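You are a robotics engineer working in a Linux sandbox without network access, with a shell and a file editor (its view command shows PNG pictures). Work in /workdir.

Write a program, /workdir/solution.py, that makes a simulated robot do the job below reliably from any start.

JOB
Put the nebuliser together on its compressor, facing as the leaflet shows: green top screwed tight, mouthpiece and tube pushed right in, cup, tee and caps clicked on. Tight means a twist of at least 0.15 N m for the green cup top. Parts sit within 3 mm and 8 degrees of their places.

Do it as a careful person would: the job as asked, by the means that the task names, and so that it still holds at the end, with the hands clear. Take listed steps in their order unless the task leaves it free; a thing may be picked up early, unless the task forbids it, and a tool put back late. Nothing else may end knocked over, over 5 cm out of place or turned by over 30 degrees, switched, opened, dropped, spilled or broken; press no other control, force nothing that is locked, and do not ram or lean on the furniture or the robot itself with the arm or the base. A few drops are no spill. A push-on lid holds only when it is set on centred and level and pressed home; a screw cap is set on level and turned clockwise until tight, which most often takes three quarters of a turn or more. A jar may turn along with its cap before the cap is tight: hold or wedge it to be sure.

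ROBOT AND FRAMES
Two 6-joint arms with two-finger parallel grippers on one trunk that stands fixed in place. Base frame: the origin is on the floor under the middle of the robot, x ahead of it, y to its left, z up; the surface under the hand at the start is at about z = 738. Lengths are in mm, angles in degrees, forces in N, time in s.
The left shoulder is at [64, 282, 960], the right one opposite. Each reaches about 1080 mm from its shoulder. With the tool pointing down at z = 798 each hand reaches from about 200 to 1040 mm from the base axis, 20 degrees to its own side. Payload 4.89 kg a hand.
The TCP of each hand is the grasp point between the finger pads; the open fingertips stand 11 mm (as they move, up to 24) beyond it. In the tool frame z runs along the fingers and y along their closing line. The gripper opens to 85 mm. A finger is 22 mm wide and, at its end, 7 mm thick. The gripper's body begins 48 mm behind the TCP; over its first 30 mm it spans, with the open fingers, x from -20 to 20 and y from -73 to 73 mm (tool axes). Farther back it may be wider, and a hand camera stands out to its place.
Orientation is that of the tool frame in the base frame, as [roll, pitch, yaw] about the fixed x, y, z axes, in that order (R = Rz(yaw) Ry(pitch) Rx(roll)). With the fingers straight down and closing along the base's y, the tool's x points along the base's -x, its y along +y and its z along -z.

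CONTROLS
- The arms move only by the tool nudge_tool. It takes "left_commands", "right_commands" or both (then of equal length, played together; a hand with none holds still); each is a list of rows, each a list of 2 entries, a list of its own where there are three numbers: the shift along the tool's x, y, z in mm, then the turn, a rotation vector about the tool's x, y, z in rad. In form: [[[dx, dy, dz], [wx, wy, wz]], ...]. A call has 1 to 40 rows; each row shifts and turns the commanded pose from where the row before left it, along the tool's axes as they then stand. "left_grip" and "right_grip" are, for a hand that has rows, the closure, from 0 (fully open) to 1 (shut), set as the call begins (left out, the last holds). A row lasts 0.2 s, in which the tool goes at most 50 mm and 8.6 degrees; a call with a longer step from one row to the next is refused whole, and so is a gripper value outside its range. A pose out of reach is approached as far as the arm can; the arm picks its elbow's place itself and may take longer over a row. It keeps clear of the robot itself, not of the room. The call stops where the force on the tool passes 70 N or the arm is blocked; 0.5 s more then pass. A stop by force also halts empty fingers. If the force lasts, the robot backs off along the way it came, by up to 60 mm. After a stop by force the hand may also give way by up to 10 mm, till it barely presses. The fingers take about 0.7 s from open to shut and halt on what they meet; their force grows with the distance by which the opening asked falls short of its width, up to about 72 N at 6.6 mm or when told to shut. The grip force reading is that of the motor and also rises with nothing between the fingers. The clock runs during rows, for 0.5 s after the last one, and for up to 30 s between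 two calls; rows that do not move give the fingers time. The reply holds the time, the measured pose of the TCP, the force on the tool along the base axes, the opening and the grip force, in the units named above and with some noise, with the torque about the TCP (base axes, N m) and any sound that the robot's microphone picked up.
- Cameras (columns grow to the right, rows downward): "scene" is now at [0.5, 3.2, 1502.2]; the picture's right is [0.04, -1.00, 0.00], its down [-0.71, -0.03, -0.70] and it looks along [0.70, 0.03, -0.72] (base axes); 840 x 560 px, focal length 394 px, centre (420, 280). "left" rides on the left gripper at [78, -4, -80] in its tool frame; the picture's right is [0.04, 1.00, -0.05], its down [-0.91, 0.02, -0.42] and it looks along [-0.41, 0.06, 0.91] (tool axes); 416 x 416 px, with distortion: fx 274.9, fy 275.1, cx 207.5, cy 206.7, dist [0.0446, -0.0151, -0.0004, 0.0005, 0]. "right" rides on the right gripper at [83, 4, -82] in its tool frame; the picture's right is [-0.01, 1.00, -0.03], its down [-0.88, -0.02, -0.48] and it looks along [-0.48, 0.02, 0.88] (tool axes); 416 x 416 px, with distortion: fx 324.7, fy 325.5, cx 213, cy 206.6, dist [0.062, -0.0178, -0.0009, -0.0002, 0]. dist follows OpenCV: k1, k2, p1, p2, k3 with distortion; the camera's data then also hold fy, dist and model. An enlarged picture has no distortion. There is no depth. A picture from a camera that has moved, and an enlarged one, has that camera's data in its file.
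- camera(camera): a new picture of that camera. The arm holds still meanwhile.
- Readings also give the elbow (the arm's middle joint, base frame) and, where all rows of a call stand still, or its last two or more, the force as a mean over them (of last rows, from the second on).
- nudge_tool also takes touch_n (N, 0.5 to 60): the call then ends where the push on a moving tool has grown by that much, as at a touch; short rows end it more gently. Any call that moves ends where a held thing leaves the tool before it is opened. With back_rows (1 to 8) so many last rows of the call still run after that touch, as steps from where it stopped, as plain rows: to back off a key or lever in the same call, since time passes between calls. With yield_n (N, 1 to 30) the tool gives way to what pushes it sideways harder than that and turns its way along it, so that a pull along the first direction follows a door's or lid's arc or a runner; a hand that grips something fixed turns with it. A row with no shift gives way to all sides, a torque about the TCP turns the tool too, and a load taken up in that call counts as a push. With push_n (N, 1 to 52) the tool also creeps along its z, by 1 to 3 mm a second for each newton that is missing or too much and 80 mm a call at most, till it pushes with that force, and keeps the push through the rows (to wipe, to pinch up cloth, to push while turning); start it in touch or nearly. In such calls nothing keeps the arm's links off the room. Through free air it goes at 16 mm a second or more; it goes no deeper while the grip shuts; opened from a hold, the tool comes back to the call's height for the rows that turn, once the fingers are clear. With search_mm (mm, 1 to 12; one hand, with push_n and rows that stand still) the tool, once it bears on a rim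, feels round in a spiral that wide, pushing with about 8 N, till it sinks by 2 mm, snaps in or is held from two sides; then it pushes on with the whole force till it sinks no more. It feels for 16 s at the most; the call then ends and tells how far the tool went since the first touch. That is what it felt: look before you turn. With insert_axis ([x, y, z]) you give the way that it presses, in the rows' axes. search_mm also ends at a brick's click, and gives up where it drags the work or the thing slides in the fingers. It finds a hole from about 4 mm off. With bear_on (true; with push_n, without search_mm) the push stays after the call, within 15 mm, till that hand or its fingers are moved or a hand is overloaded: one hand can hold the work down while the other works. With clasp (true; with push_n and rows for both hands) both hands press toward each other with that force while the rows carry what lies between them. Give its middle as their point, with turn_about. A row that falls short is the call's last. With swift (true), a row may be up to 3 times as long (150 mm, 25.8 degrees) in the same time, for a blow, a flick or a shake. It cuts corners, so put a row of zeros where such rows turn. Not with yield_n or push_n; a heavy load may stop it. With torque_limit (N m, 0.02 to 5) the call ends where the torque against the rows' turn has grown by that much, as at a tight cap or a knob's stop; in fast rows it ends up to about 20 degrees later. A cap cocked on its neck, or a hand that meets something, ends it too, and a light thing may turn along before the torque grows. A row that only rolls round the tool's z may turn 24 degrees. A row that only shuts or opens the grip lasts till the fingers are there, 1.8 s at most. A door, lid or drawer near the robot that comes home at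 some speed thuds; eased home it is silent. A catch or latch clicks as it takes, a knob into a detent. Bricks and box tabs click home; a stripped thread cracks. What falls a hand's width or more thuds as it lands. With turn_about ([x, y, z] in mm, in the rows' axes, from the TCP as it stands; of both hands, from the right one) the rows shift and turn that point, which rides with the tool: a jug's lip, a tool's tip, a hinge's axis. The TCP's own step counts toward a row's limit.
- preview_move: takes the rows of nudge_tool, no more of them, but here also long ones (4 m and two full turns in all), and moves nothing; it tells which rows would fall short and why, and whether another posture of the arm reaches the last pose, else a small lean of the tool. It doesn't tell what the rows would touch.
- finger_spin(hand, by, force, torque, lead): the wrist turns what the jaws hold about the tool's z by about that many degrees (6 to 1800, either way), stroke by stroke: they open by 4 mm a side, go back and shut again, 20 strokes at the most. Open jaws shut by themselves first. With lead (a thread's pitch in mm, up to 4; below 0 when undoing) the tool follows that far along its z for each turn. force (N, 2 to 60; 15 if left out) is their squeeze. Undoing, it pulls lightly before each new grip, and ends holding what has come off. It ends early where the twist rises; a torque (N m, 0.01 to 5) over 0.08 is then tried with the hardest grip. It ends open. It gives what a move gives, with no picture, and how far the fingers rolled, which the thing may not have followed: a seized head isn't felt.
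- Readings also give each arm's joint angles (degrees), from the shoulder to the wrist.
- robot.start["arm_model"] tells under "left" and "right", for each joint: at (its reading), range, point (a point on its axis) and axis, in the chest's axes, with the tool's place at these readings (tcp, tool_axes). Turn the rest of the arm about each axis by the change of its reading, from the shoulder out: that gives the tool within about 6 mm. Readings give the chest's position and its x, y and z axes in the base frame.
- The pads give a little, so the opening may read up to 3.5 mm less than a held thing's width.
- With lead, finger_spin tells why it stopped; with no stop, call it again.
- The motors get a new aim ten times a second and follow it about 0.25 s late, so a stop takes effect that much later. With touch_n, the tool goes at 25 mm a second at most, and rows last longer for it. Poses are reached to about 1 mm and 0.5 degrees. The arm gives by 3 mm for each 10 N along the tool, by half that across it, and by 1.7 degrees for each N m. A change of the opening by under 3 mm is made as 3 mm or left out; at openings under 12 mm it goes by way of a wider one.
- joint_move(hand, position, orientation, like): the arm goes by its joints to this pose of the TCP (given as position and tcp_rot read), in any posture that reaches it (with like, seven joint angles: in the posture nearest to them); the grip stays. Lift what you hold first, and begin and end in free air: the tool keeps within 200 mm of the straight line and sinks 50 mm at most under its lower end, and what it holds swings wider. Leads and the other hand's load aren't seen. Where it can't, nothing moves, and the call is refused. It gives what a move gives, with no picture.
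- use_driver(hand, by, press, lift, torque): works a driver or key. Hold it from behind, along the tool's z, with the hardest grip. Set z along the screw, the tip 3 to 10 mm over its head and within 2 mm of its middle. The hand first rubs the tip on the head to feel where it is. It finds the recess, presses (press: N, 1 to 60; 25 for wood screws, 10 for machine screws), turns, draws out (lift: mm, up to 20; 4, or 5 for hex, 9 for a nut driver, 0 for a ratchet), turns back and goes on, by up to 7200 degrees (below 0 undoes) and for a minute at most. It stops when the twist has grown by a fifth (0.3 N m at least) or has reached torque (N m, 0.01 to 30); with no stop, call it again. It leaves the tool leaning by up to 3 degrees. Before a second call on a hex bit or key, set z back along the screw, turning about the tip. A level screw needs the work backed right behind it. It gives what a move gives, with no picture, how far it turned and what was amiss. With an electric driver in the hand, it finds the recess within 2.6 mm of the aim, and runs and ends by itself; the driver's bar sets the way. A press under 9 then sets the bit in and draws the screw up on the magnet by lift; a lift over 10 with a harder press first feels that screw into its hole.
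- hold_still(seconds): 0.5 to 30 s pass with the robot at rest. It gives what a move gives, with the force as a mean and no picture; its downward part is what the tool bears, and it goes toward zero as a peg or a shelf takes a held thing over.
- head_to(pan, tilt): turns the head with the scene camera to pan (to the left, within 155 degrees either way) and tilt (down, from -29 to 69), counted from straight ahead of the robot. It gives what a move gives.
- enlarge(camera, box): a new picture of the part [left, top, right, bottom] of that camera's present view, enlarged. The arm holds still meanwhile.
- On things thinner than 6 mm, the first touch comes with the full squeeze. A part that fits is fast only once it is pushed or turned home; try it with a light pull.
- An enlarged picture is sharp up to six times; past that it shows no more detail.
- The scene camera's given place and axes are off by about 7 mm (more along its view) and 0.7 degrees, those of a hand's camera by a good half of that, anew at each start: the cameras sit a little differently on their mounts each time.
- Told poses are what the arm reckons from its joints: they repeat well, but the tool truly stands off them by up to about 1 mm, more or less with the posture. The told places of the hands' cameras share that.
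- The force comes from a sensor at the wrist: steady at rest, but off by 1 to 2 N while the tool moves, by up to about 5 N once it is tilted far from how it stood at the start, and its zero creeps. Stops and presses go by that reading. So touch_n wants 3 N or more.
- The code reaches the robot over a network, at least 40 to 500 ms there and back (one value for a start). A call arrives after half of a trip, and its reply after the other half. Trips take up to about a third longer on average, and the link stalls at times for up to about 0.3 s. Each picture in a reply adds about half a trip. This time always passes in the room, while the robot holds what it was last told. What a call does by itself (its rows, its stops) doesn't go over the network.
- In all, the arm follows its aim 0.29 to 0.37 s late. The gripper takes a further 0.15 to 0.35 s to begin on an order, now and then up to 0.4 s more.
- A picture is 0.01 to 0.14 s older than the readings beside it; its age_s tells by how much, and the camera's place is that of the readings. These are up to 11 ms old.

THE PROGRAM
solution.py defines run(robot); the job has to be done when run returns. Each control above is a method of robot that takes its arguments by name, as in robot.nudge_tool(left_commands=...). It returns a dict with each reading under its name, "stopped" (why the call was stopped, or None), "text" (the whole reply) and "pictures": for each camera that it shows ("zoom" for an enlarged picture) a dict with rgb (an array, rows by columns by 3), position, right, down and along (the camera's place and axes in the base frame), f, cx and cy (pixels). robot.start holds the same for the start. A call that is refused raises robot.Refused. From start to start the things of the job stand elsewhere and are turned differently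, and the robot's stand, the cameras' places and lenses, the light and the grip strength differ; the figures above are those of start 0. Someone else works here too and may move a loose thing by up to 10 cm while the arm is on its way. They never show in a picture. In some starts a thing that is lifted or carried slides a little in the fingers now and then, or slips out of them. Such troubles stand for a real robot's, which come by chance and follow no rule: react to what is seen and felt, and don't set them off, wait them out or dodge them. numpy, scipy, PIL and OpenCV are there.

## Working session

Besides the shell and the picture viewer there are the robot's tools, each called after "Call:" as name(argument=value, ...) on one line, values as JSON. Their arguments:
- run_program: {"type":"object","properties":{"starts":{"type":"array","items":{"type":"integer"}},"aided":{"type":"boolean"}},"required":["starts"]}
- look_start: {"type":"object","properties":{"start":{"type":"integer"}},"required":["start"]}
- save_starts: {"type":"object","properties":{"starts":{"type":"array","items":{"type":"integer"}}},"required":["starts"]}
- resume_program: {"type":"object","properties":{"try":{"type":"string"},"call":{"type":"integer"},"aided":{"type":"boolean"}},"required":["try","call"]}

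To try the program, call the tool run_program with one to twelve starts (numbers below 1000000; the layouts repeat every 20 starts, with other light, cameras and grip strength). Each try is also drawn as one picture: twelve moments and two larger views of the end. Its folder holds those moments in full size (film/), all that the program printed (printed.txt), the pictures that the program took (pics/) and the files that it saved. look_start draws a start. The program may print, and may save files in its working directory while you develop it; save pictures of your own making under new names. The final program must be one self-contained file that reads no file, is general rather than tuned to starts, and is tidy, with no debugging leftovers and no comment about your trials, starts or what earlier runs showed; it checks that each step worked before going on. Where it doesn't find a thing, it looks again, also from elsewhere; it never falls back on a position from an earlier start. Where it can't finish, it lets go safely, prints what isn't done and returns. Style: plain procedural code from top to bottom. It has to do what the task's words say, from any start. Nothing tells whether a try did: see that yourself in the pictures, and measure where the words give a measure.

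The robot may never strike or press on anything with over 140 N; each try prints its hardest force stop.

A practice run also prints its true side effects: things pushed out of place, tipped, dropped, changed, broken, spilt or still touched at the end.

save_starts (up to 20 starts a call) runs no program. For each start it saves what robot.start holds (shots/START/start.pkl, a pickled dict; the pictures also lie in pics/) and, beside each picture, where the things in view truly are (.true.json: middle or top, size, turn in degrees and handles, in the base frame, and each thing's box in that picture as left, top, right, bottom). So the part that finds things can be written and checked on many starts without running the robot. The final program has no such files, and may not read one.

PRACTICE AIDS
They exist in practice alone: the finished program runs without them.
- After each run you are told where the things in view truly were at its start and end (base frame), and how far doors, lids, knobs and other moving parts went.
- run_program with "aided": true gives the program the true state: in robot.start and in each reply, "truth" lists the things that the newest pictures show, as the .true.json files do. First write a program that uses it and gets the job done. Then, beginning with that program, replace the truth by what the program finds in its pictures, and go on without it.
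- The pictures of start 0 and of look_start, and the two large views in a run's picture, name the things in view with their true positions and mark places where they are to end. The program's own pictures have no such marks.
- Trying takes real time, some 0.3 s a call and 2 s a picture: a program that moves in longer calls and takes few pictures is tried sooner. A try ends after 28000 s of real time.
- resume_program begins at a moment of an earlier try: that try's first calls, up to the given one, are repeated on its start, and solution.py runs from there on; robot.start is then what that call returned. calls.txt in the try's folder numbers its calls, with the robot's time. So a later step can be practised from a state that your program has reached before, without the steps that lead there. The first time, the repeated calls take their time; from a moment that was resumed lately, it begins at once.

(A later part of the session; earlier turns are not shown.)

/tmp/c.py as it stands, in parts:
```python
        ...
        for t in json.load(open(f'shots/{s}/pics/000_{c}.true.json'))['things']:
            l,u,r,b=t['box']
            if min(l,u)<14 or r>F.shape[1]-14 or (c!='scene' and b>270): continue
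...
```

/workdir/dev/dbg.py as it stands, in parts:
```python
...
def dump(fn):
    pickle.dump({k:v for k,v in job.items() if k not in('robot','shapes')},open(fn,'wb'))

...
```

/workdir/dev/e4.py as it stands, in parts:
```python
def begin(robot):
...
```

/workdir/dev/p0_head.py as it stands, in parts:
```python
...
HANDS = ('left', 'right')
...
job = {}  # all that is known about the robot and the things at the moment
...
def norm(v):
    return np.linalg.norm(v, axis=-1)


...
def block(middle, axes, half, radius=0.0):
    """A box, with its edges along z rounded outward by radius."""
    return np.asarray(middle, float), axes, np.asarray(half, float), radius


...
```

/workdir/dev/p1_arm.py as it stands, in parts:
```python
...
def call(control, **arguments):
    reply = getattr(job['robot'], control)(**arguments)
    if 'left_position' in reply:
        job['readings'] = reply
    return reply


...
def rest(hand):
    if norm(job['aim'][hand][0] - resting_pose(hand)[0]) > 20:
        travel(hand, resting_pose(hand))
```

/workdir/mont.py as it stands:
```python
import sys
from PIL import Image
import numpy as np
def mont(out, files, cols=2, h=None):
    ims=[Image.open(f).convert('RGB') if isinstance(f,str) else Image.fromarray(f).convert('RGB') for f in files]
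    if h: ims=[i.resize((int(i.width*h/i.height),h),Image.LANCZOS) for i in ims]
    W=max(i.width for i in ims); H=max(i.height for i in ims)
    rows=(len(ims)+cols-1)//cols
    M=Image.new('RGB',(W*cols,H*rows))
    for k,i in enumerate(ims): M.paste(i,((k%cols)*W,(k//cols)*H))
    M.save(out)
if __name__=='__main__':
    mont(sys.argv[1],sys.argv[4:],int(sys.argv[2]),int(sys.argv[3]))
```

View /tmp/m.png

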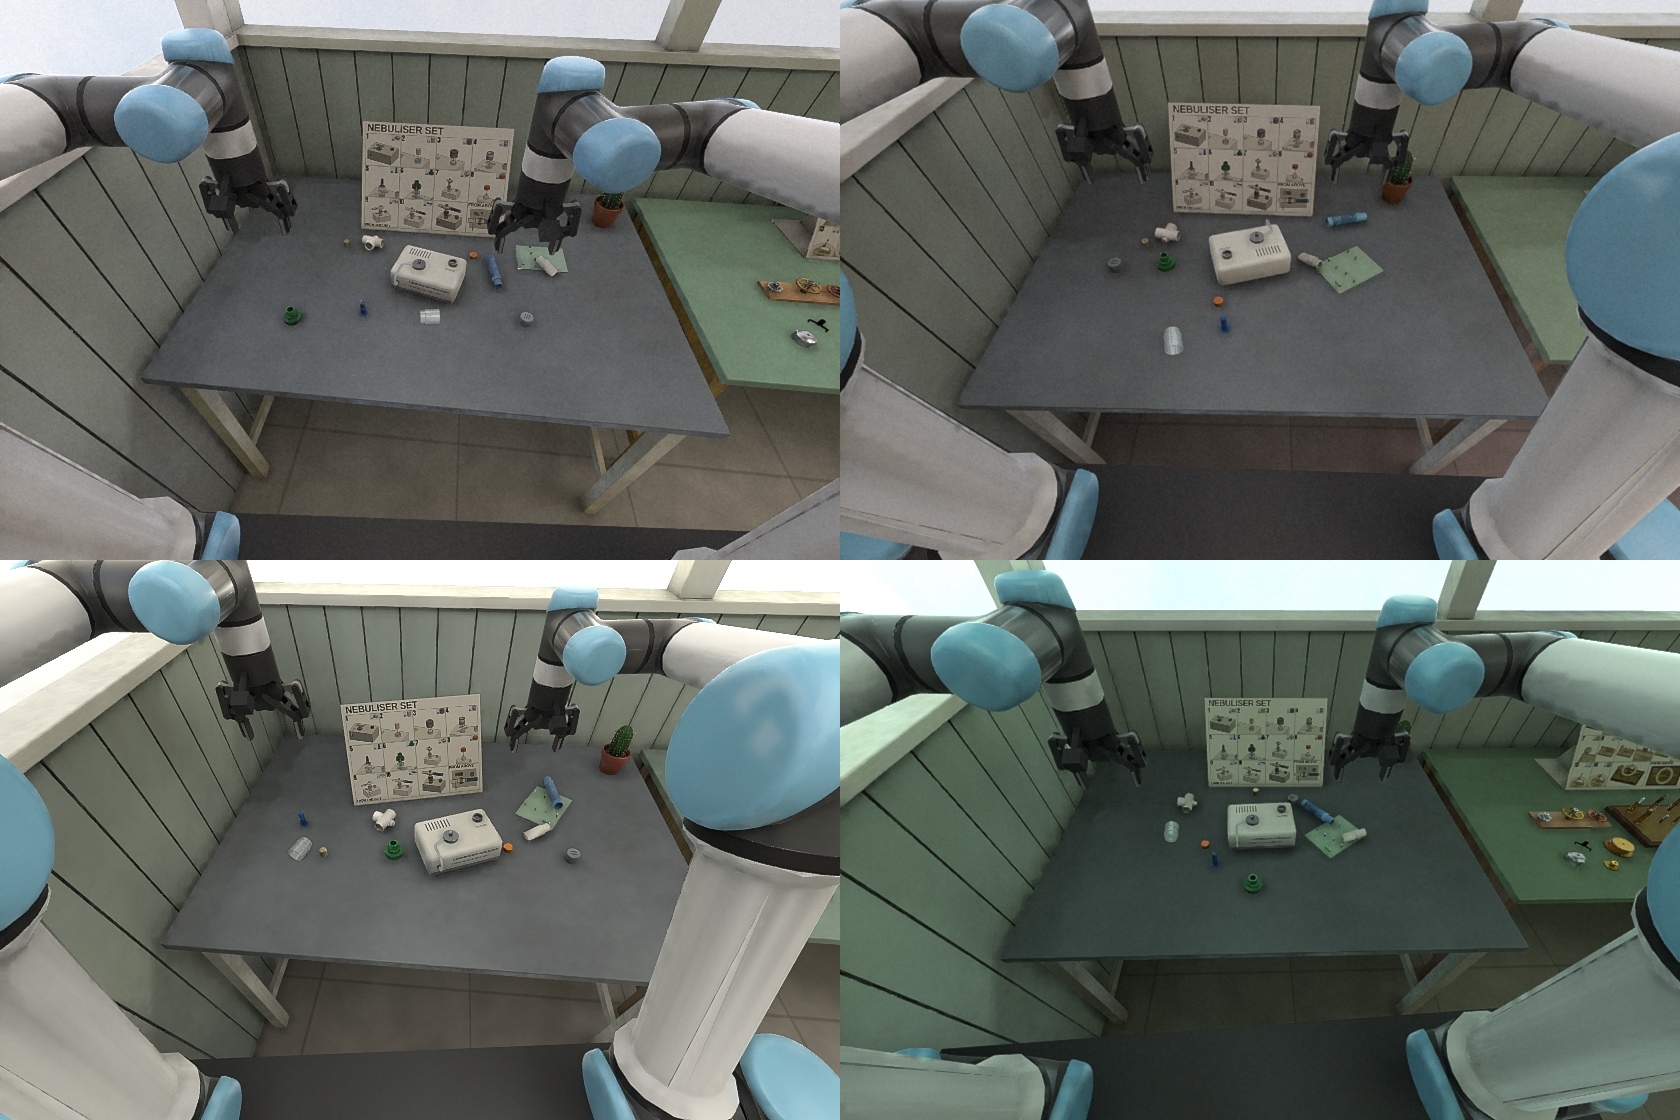

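```bash
cd /workdir && sed -i "s/            l,u,r,b=t\['box'\]/            if 'box' not in t: continue\n            l,u,r,b=t['box']/" /tmp/c.py && python3 /tmp/c.py; nproc; python3 - <<'E'
import pickle,numpy as np
np.set_printoptions(precision=2,suppress=True,linewidth=170)
L=pickle.load(open('runs/004_start2/log.pkl','rb'))
for p in L: 
    r=p['rgb']; b=np.vstack([r[:12].reshape(-1,3),r[:,:12].reshape(-1,3),r[:,-12:].reshape(-1,3)])
    print(p['hand'],p['tag'],np.median(b,0),round(p['f']),round(p['cx']),round(p['cy']),p['along'])
print(L[0].keys()); print([ (t['name'],t['centre'],t['size'],t['yaw']) for t in L[0]['truth']])
E
```

```text
('blue jet baffle', False) 12 [-0.54 -0.34 -0.14] [-0.38 -0.3  -0.26] [0.28 0.32 0.39]
('blue jet baffle', True) 20 [-0.54 -0.41 -0.32] [-0.39 -0.32 -0.23] [0.26 0.32 0.4 ]
('drying rack', False) 11 [0.31 0.43 0.54] [-0.1  -0.1  -0.07] [-0.15 -0.13 -0.08]
('drying rack', True) 18 [0.23 0.37 0.5 ] [-0.12 -0.1  -0.08] [-0.16 -0.13 -0.1 ]
('felt filter', False) 12 [0.3  0.38 0.56] [0.04 0.06 0.09] [-0.3  -0.26 -0.22]
('felt filter', True) 20 [0.1  0.35 0.49] [0.05 0.06 0.07] [-0.27 -0.22 -0.16]
('filter cover', False) 15 [0.16 0.31 0.49] [-0.    0.01  0.02] [-0.01 -0.    0.01]
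('filter cover', True) 20 [0.15 0.28 0.45] [-0.    0.01  0.02] [-0.02 -0.    0.02]
('green cup top', False) 16 [-0.47 -0.3  -0.19] [-0.5  -0.43 -0.34] [-0.46 -0.31 -0.25]
('green cup top', True) 20 [-0.58 -0.47 -0.36] [-0.54 -0.46 -0.4 ] [-0.45 -0.34 -0.27]
('mouthpiece', False) 15 [0.22 0.58 0.74] [0.03 0.07 0.14] [-0.09 -0.04  0.08]
('mouthpiece', True) 20 [0.37 0.59 0.75] [0.04 0.06 0.11] [-0.07 -0.04  0.03]
('nebuliser compressor', False) 4 [0.56 0.61 0.78] [0.04 0.05 0.06] [-0.05 -0.05 -0.04]
('nebuliser compressor', True) 20 [0.55 0.68 0.84] [0.03 0.05 0.06] [-0.07 -0.05 -0.05]
('nebuliser cup', False) 13 [0.41 0.57 0.71] [-0.03 -0.02 -0.  ] [-0.03 -0.01 -0.  ]
('nebuliser cup', True) 20 [0.4  0.53 0.66] [-0.03 -0.02  0.  ] [-0.03 -0.02 -0.  ]
('nebuliser leaflet', True) 2 [0.54 0.62 0.71] [0.05 0.06 0.07] [-0.07 -0.03  0.01]
('orange valve cap', False) 14 [0.05 0.24 0.41] [0.38 0.44 0.53] [-0.8  -0.47 -0.31]
('orange valve cap', True) 20 [0.08 0.15 0.43] [0.37 0.45 0.5 ] [-0.55 -0.43 -0.3 ]
('ribbed tube', False) 3 [0.   0.03 0.28] [-0.24 -0.16 -0.16] [0.14 0.2  0.25]
('ribbed tube', True) 20 [0.01 0.15 0.28] [-0.25 -0.19 -0.14] [0.13 0.17 0.2 ]
('table', False) 125 [4.44 4.65 4.9 ] [-0.12 -0.03  0.04] [-0.09 -0.    0.06]
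('table', True) 220 [4.32 4.6  4.8 ] [-0.13 -0.03  0.02] [-0.06 -0.01  0.05]
('white tee piece', False) 10 [0.52 0.66 0.72] [0.04 0.06 0.06] [-0.06 -0.05 -0.04]
('white tee piece', True) 20 [0.53 0.65 0.73] [0.04 0.05 0.06] [-0.07 -0.06 -0.04]
floor [367.83 650.57   0.  ] [749.68 563.81   0.  ] table [427.68 627.56 738.  ] [1231.05  583.67  738.  ] [ 349.01 -591.89  738.  ]
950 [1252.    241.16  950.  ] [1219.43 -250.52  950.  ]
1000 [1138.68  219.61 1000.  ] [1109.06 -227.55 1000.  ]
1050 [1025.36  198.07 1050.  ] [ 998.69 -204.57 1050.  ]
[948.7  219.64 748.  ] [ 940.62 -212.74  748.  ]
rail 1100 [ 555.52  765.9  1100.  ] [1529.72  688.63 1100.  ] [1424.16 -331.87 1100.  ]
rail 1200 [ 417.52  576.27 1200.  ] [1149.5   518.21 1200.  ] [1070.19 -248.56 1200.  ]
rail 1300 [ 279.53  386.64 1300.  ] [ 769.29  347.79 1300.  ] [ 716.23 -165.25 1300.  ]
2
left nebuliser compressor [74. 85. 86.] 448 209 206 [ 0.01 -0.03 -1.  ]
left nebuliser compressor [73. 83. 85.] 448 208 208 [-0.07 -0.28 -0.96]
left nebuliser compressor [70. 80. 81.] 447 208 208 [-0.15 -0.71 -0.69]
left nebuliser compressor [73. 82. 84.] 447 207 207 [ 0.67 -0.27 -0.69]
left nebuliser compressor [61. 68. 69.] 448 206 210 [ 0.39  0.62 -0.68]
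left nebuliser compressor [70. 78. 79.] 448 208 206 [ 0.16  0.23 -0.96]
right nebuliser compressor [77. 84. 84.] 446 206 206 [ 0.05 -0.   -1.  ]
right nebuliser compressor [80. 88. 88.] 446 207 207 [ 0.14 -0.27 -0.95]
right nebuliser compressor [70. 76. 77.] 444 207 208 [ 0.36 -0.65 -0.67]
right nebuliser compressor [70. 76. 77.] 446 208 207 [ 0.7   0.24 -0.67]
right nebuliser compressor [70. 76. 77.] 445 208 207 [-0.11  0.73 -0.67]
right nebuliser compressor [72. 79. 80.] 445 209 206 [-0.04  0.3  -0.95]
right felt filter [72. 78. 78.] 2324 209 197 [ 0.05  0.   -1.  ]
right felt filter [76. 84. 83.] 2332 214 206 [ 0.14 -0.27 -0.95]
right felt filter [74. 81. 81.] 2332 202 199 [ 0.36 -0.65 -0.67]
right felt filter [80. 87. 87.] 2328 198 206 [ 0.7   0.24 -0.67]
right felt filter [78. 85. 85.] 2324 211 211 [-0.11  0.73 -0.67]
right felt filter [68. 75. 75.] 2321 217 208 [-0.04  0.31 -0.95]
left blue jet baffle [67. 77. 78.] 1326 208 208 [ 0.02 -0.03 -1.  ]
left blue jet baffle [67. 77. 78.] 1326 205 200 [ 0.32 -0.3  -0.9 ]
left blue jet baffle [60. 69. 70.] 1324 213 204 [ 0.32 -0.3  -0.9 ]
left blue jet baffle [67. 77. 77.] 1329 209 211 [ 0.67 -0.27 -0.69]
left blue jet baffle [67. 78. 79.] 1324 208 206 [ 0.39  0.61 -0.69]
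left blue jet baffle [65. 75. 77.] 1324 214 206 [ 0.16  0.23 -0.96]
right mouthpiece [73. 80. 80.] 962 207 208 [ 0.05  0.   -1.  ]
right mouthpiece [79. 86. 86.] 956 204 210 [ 0.14 -0.28 -0.95]
right mouthpiece [73. 80. 80.] 958 208 209 [ 0.36 -0.65 -0.67]
right mouthpiece [77. 85. 85.] 955 214 210 [ 0.7   0.24 -0.67]
right mouthpiece [108. 130. 111.] 960 207 204 [-0.11  0.73 -0.68]
right mouthpiece [111. 133. 115.] 956 208 206 [-0.04  0.3  -0.95]
right ribbed tube [70. 76. 77.] 578 206 206 [ 0.44  0.15 -0.89]
right ribbed tube [69. 75. 77.] 578 206 208 [ 0.51 -0.45 -0.73]
right ribbed tube [66. 72. 73.] 578 208 206 [ 0.8   0.27 -0.53]
right ribbed tube [82. 90. 91.] 579 208 209 [ 0.13  0.67 -0.73]
left filter cover [57. 65. 66.] 1689 212 208 [ 0.41 -0.18 -0.89]
left filter cover [56. 64. 64.] 1683 201 213 [ 0.09 -0.66 -0.75]
left filter cover [53. 61. 62.] 1693 208 206 [ 0.78 -0.31 -0.55]
left filter cover [62. 71. 73.] 1685 206 214 [ 0.53  0.41 -0.75]
left nebuliser cup [76. 86. 87.] 1226 206 206 [ 0.02 -0.03 -1.  ]
left nebuliser cup [72. 82. 84.] 1226 206 206 [-0.08 -0.27 -0.96]
left nebuliser cup [72. 82. 83.] 1221 205 209 [-0.15 -0.71 -0.69]
left nebuliser cup [64. 73. 75.] 1226 211 206 [ 0.67 -0.27 -0.69]
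left nebuliser cup [69. 79. 80.] 1226 213 207 [ 0.38  0.61 -0.69]
left nebuliser cup [74. 84. 85.] 1225 208 204 [ 0.16  0.23 -0.96]
left green cup top [63.  72.  72.5] 1287 201 204 [ 0.01 -0.04 -1.  ]
left green cup top [64. 74. 75.] 1279 214 212 [-0.07 -0.28 -0.96]
left green cup top [71. 80. 81.] 1280 206 212 [-0.16 -0.71 -0.69]
left green cup top [68. 77. 78.] 1276 205 212 [ 0.68 -0.27 -0.69]
left green cup top [61. 71. 72.] 1283 210 205 [ 0.38  0.61 -0.69]
left green cup top [65. 74. 76.] 1282 207 207 [ 0.17  0.23 -0.96]
left white tee piece [66. 75. 76.] 1006 204 210 [ 0.02 -0.04 -1.  ]
left white tee piece [60. 69. 71.] 1010 208 207 [-0.08 -0.27 -0.96]
left white tee piece [58. 64. 65.] 1006 210 208 [-0.15 -0.71 -0.69]
left white tee piece [58. 66. 66.] 1008 204 205 [ 0.67 -0.27 -0.69]
left white tee piece [58. 66. 68.] 1006 207 209 [ 0.39  0.61 -0.69]
left white tee piece [65. 73. 75.] 1009 206 204 [ 0.16  0.23 -0.96]
left orange valve cap [55. 61. 61.] 2197 203 215 [ 0.41 -0.18 -0.89]
left orange valve cap [59. 66. 65.] 2203 199 208 [ 0.09 -0.66 -0.75]
left orange valve cap [55. 62. 62.] 2203 209 193 [ 0.77 -0.31 -0.56]
left orange valve cap [61. 68. 69.] 2200 203 212 [ 0.52  0.41 -0.75]
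dict_keys(['position', 'right', 'down', 'along', 'f', 'cx', 'cy', 'age_s', 'rgb', 'hand', 'P', 'R', 'tag', 'box', 'truth'])Traceback (most recent call last):
  File "<stdin>", line 7, in <module>
TypeError: string indices must be integers, not 'str'
```

```bash
cd /workdir && cat > dev/e7.py <<'E'
def run(robot):
    import sys; sys.stdout=open('log.txt','w',buffering=1)
    begin(robot); job['room']['table']=block([700,0,job['table']-50],np.eye(3),[900,900,50])
    print(robot.start['head pan, tilt'])
    for h in HANDS: rest(h)
    call('head_to',pan=0,tilt=48)
    r=call('camera',camera='scene'); P=[r['pictures']['scene']]
    for v in (165,305):
        for u in (105,315,525): P.append(call('enlarge',camera='scene',box=[u,v,u+210,v+140])['pictures']['zoom'])
    pickle.dump({'pics':P,'truth':r['truth'],'readings':{k:v for k,v in job['readings'].items() if k!='pictures'}},open('log.pkl','wb'))
E
cat dev/p0_head.py dev/p1_arm.py dev/p2_fit.py dev/dbg.py dev/e4.py dev/e7.py > solution.py
```

```text
(no output)
```

Call:
run_program(starts=[7,12], aided=true)

```text
start 7: the program ran to its end; ended at 7 s after 10 calls; force stops 0; side effects: none; picture: runs/015_start7/film.png
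truly, at the start (base frame, mm): nebuliser compressor middle [636.0, -124.0, 794.0], turned -75.0 degrees; felt filter middle [645.0, 229.0, 757.0], turned 58.0 degrees; blue jet baffle middle [762.0, 302.0, 770.0], turned 85.0 degrees; mouthpiece middle [694.0, -348.0, 759.0], turned -70.0 degrees; ribbed tube middle [852.0, -434.0, 765.0], turned -180.0 degrees; filter cover middle [604.0, -418.0, 759.0], turned -79.0 degrees; nebuliser cup middle [652.0, 287.0, 766.0], turned -25.0 degrees; green cup top middle [644.0, 43.0, 766.0], turned 76.0 degrees; white tee piece middle [756.0, 71.0, 761.0], turned -31.0 degrees; orange valve cap middle [644.0, -260.0, 753.0], turned -73.0 degrees; drying rack middle [804.0, -399.0, 755.0], turned -38.0 degrees; nebuliser leaflet middle [946.0, -21.0, 870.0], turned -83.0 degrees
truly, at the end (base frame, mm): nebuliser compressor middle [636.0, -124.0, 794.0], turned -75.0 degrees; felt filter middle [645.0, 229.0, 757.0], turned 58.0 degrees; blue jet baffle middle [762.0, 302.0, 770.0], turned 85.0 degrees; mouthpiece middle [694.0, -348.0, 759.0], turned -70.0 degrees; ribbed tube middle [852.0, -434.0, 765.0], turned -180.0 degrees; filter cover middle [604.0, -418.0, 759.0], turned -79.0 degrees; nebuliser cup middle [652.0, 287.0, 766.0], turned -25.0 degrees; green cup top middle [644.0, 43.0, 766.0], turned 76.0 degrees; white tee piece middle [756.0, 71.0, 761.0], turned -31.0 degrees; orange valve cap middle [644.0, -260.0, 753.0], turned -73.0 degrees

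start 12: the program ran to its end; ended at 7 s after 10 calls; force stops 0; side effects: none; picture: runs/015_start12/film.png
truly, at the start (base frame, mm): nebuliser compressor middle [693.0, -54.0, 790.0], turned -90.0 degrees; felt filter middle [894.0, -49.0, 752.0], turned -169.0 degrees; blue jet baffle middle [595.0, 83.0, 765.0], turned -54.0 degrees; mouthpiece middle [666.0, -333.0, 760.0], turned -81.0 degrees; ribbed tube middle [776.0, -242.0, 759.0], turned 36.0 degrees; filter cover middle [843.0, -171.0, 755.0], turned -80.0 degrees; nebuliser cup middle [711.0, 217.0, 762.0], turned -178.0 degrees; green cup top middle [513.0, -19.0, 762.0], turned -24.0 degrees; white tee piece middle [847.0, 180.0, 757.0], turned -5.0 degrees; orange valve cap middle [665.0, 114.0, 748.0], turned 157.0 degrees; drying rack middle [683.0, -281.0, 750.0], turned -57.0 degrees
truly, at the end (base frame, mm): nebuliser compressor middle [693.0, -54.0, 790.0], turned -90.0 degrees; felt filter middle [894.0, -49.0, 752.0], turned -169.0 degrees; blue jet baffle middle [595.0, 83.0, 765.0], turned -54.0 degrees; mouthpiece middle [666.0, -333.0, 760.0], turned -81.0 degrees; ribbed tube middle [776.0, -242.0, 759.0], turned 36.0 degrees; filter cover middle [843.0, -171.0, 755.0], turned -80.0 degrees; nebuliser cup middle [711.0, 217.0, 762.0], turned -178.0 degrees; green cup top middle [513.0, -19.0, 762.0], turned -24.0 degrees; white tee piece middle [847.0, 180.0, 757.0], turned -5.0 degrees; orange valve cap middle [665.0, 114.0, 748.0], turned 157.0 degrees; drying rack middle [683.0, -281.0, 750.0], turned -57.0 degrees
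```

```bash
cd /workdir && python3 - <<'E'
import pickle,numpy as np
from mont import mont
np.set_printoptions(precision=2,suppress=True,linewidth=170)
L=pickle.load(open('runs/015_start7/log.pkl','rb'));M=pickle.load(open('runs/015_start12/log.pkl','rb'))
for p in L['pics']: print(p['f'],p['cx'],p['cy'],p['along'],p['position'])
mont('/tmp/m.png',[p['rgb'] for p in L['pics'][1:]+L['pics'][:1]+M['pics'][:1]+M['pics'][2:3]],3,420)
print(L['truth'][-2:])
E
```

```text
369.4 420.0 280.0 [ 0.67  0.   -0.74] [  -1.7    0.  1498.8]
1477.5 1260.0 460.0 [ 0.67  0.   -0.74] [  -1.7    0.  1498.8]
1477.5 420.0 460.0 [ 0.67  0.   -0.74] [  -1.7    0.  1498.8]
1477.5 -420.0 460.0 [ 0.67  0.   -0.74] [  -1.7    0.  1498.8]
1477.5 1260.0 -100.0 [ 0.67  0.   -0.74] [  -1.7    0.  1498.8]
1477.5 420.0 -100.0 [ 0.67  0.   -0.74] [  -1.7    0.  1498.8]
1477.5 -420.0 -100.0 [ 0.67  0.   -0.74] [  -1.7    0.  1498.8]
[{'name': 'white tee piece', 'centre': [756.0, 71.0, 761.0], 'size': [66.0, 31.0, 62.0], 'yaw': -31.0, 'tilt': 91, 'foot_top_z': [745.0, 777.0]}, {'name': 'orange valve cap', 'centre': [644.0, -260.0, 753.0], 'size': [24.0, 24.0, 13.0], 'yaw': -73.0, 'tilt': 0, 'foot_top_z': [746.0, 759.0]}]
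```

View /tmp/m.png

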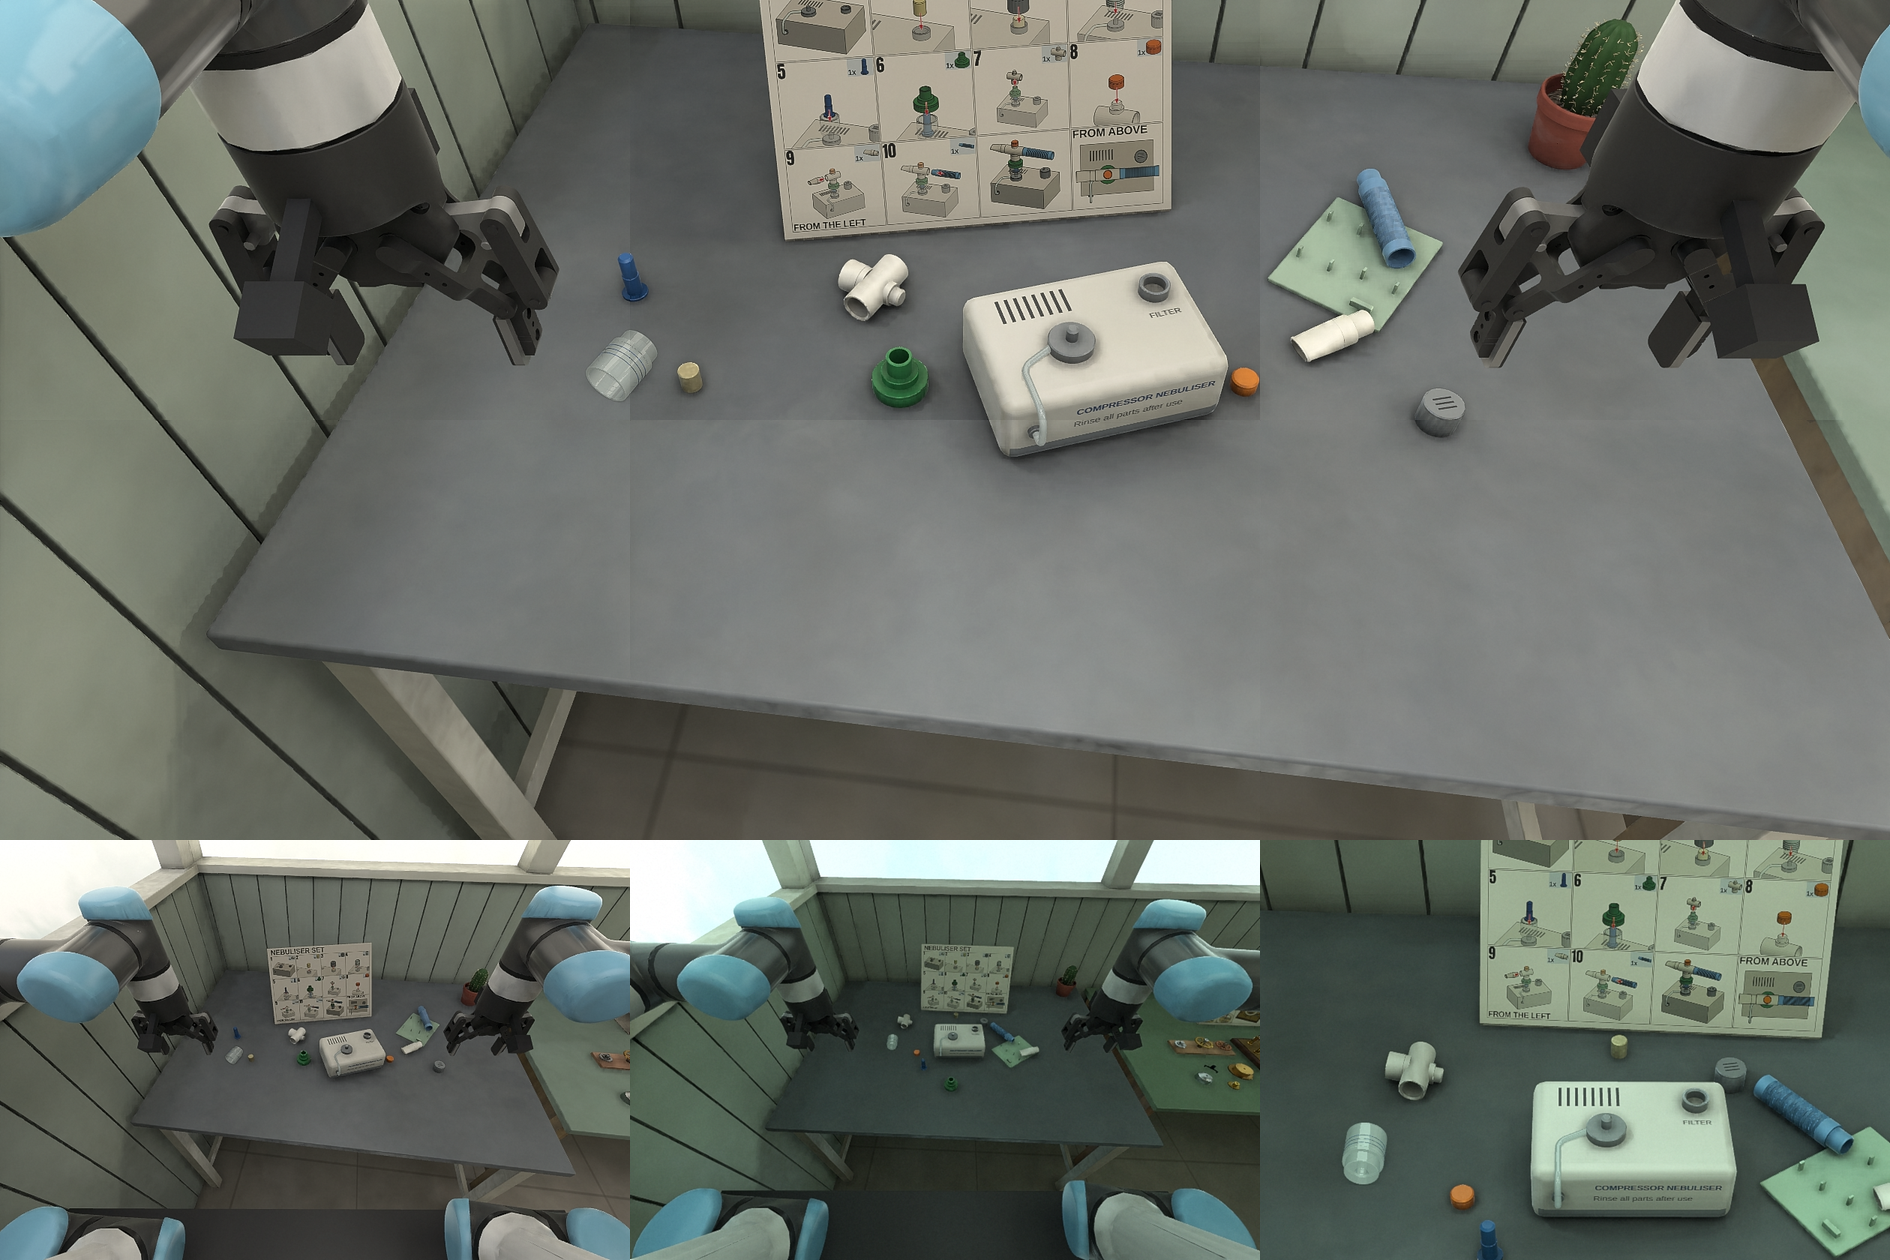

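```bash
cd /workdir
python3 - <<'E'
import pickle,numpy as np,cv2,json
from mont import mont
np.set_printoptions(precision=2,suppress=True,linewidth=170)
def P(p,X):
    q=(np.array(X)-p['position'])@np.array([p['right'],p['down'],p['along']]).T; return q[...,:2]/q[...,2:]*p['f']+[p['cx'],p['cy']]
ims=[]
for s in range(20):
    d=pickle.load(open(f'shots/{s}/start.pkl','rb'))
    T={}
    for c in('scene','right','left'):
        for t in json.load(open(f'shots/{s}/pics/000_{c}.true.json'))['things']: T[t['name']]=t
    r=T.get('drying rack'); l=T.get('nebuliser leaflet'); c=T['nebuliser compressor']
    print(s,'s=%.3f'%(c['size'][0]/185.2),c['foot_top_z'][0],r and (r['size'],r['tilt'],r['yaw']),l and l['size'],[(T[n]['tilt'],T[n]['centre'][2]-c['foot_top_z'][0]) for n in('mouthpiece','ribbed tube')], [n for n in T if 'cact' in n or 'plant' in n])
    X=(r or T['mouthpiece'])['centre']
    p=d['pictures']['right']; u=P(p,X)
    if min(u)<55 or u[0]>360 or u[1]>260: p=d['pictures']['scene']; u=P(p,X)
    w=p['f']*120/np.linalg.norm(np.array(X)-p['position'])
    ims.append(cv2.resize(cv2.getRectSubPix(p['rgb'],(int(2*w),int(2*w)),tuple(u)),(300,300),interpolation=cv2.INTER_CUBIC))
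for f in('runs/003_start1/log.pkl','runs/004_start2/log.pkl'):
    L=pickle.load(open(f,'rb'))
    ims+=[[p['rgb'] for p in L if p['tag']==n][k] for n,k in(('mouthpiece',0),('mouthpiece',3))]
mont('/tmp/m.png',ims,6,300)
E
```

```text
0 s=0.945 738.0 None None [(20, 16.0), (0, 12.0)] []
1 s=0.988 750.0 ([144.0, 106.0, 16.0], 180, 102.0) None [(11, 12.0), (0, 13.0)] []
2 s=1.080 743.0 ([158.0, 116.0, 18.0], 0, -95.0) None [(1, 19.0), (59, 14.0)] []
3 s=1.058 744.0 ([155.0, 113.0, 18.0], 0, -57.0) None [(16, 16.0), (0, 14.0)] []
4 s=0.983 732.0 ([143.0, 105.0, 16.0], 0, -50.0) None [(1, 18.0), (0, 13.0)] []
5 s=0.977 747.0 ([143.0, 105.0, 16.0], 0, -95.0) None [(11, 17.0), (0, 13.0)] []
6 s=0.961 748.0 ([141.0, 103.0, 16.0], 0, -119.0) None [(1, 17.0), (3, 15.0)] []
7 s=1.058 746.0 ([155.0, 114.0, 18.0], 0, -38.0) [395.0, 181.0, 249.0] [(11, 13.0), (0, 19.0)] []
8 s=0.967 732.0 ([141.0, 104.0, 16.0], 0, -92.0) None [(11, 12.0), (0, 13.0)] []
9 s=0.956 742.0 ([140.0, 102.0, 16.0], 0, -46.0) None [(11, 12.0), (4, 16.0)] []
10 s=1.064 737.0 None None [(17, 17.0), (0, 14.0)] []
11 s=0.967 747.0 ([141.0, 103.0, 16.0], 0, -109.0) None [(11, 12.0), (32, 12.0)] []
12 s=1.053 742.0 ([154.0, 113.0, 17.0], 0, -57.0) None [(11, 18.0), (3, 17.0)] []
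13 s=0.983 748.0 ([144.0, 105.0, 16.0], 0, -76.0) None [(1, 18.0), (4, 16.0)] []
14 s=1.037 741.0 ([152.0, 111.0, 17.0], 0, -57.0) None [(2, 18.0), (0, 13.0)] []
15 s=0.950 748.0 ([139.0, 102.0, 16.0], 0, -82.0) [411.0, 189.0, 260.0] [(14, 16.0), (0, 12.0)] []
16 s=0.972 741.0 ([142.0, 104.0, 16.0], 0, -79.0) None [(11, 12.0), (0, 12.0)] []
17 s=1.004 749.0 ([147.0, 108.0, 17.0], 0, -81.0) None [(11, 12.0), (0, 13.0)] []
18 s=1.042 737.0 ([153.0, 112.0, 17.0], 0, -95.0) None [(16, 18.0), (0, 14.0)] []
19 s=1.004 734.0 ([147.0, 108.0, 17.0], 0, -106.0) None [(14, 13.0), (0, 13.0)] []Traceback (most recent call last):
  File "<stdin>", line 21, in <module>
IndexError: list index out of range
```

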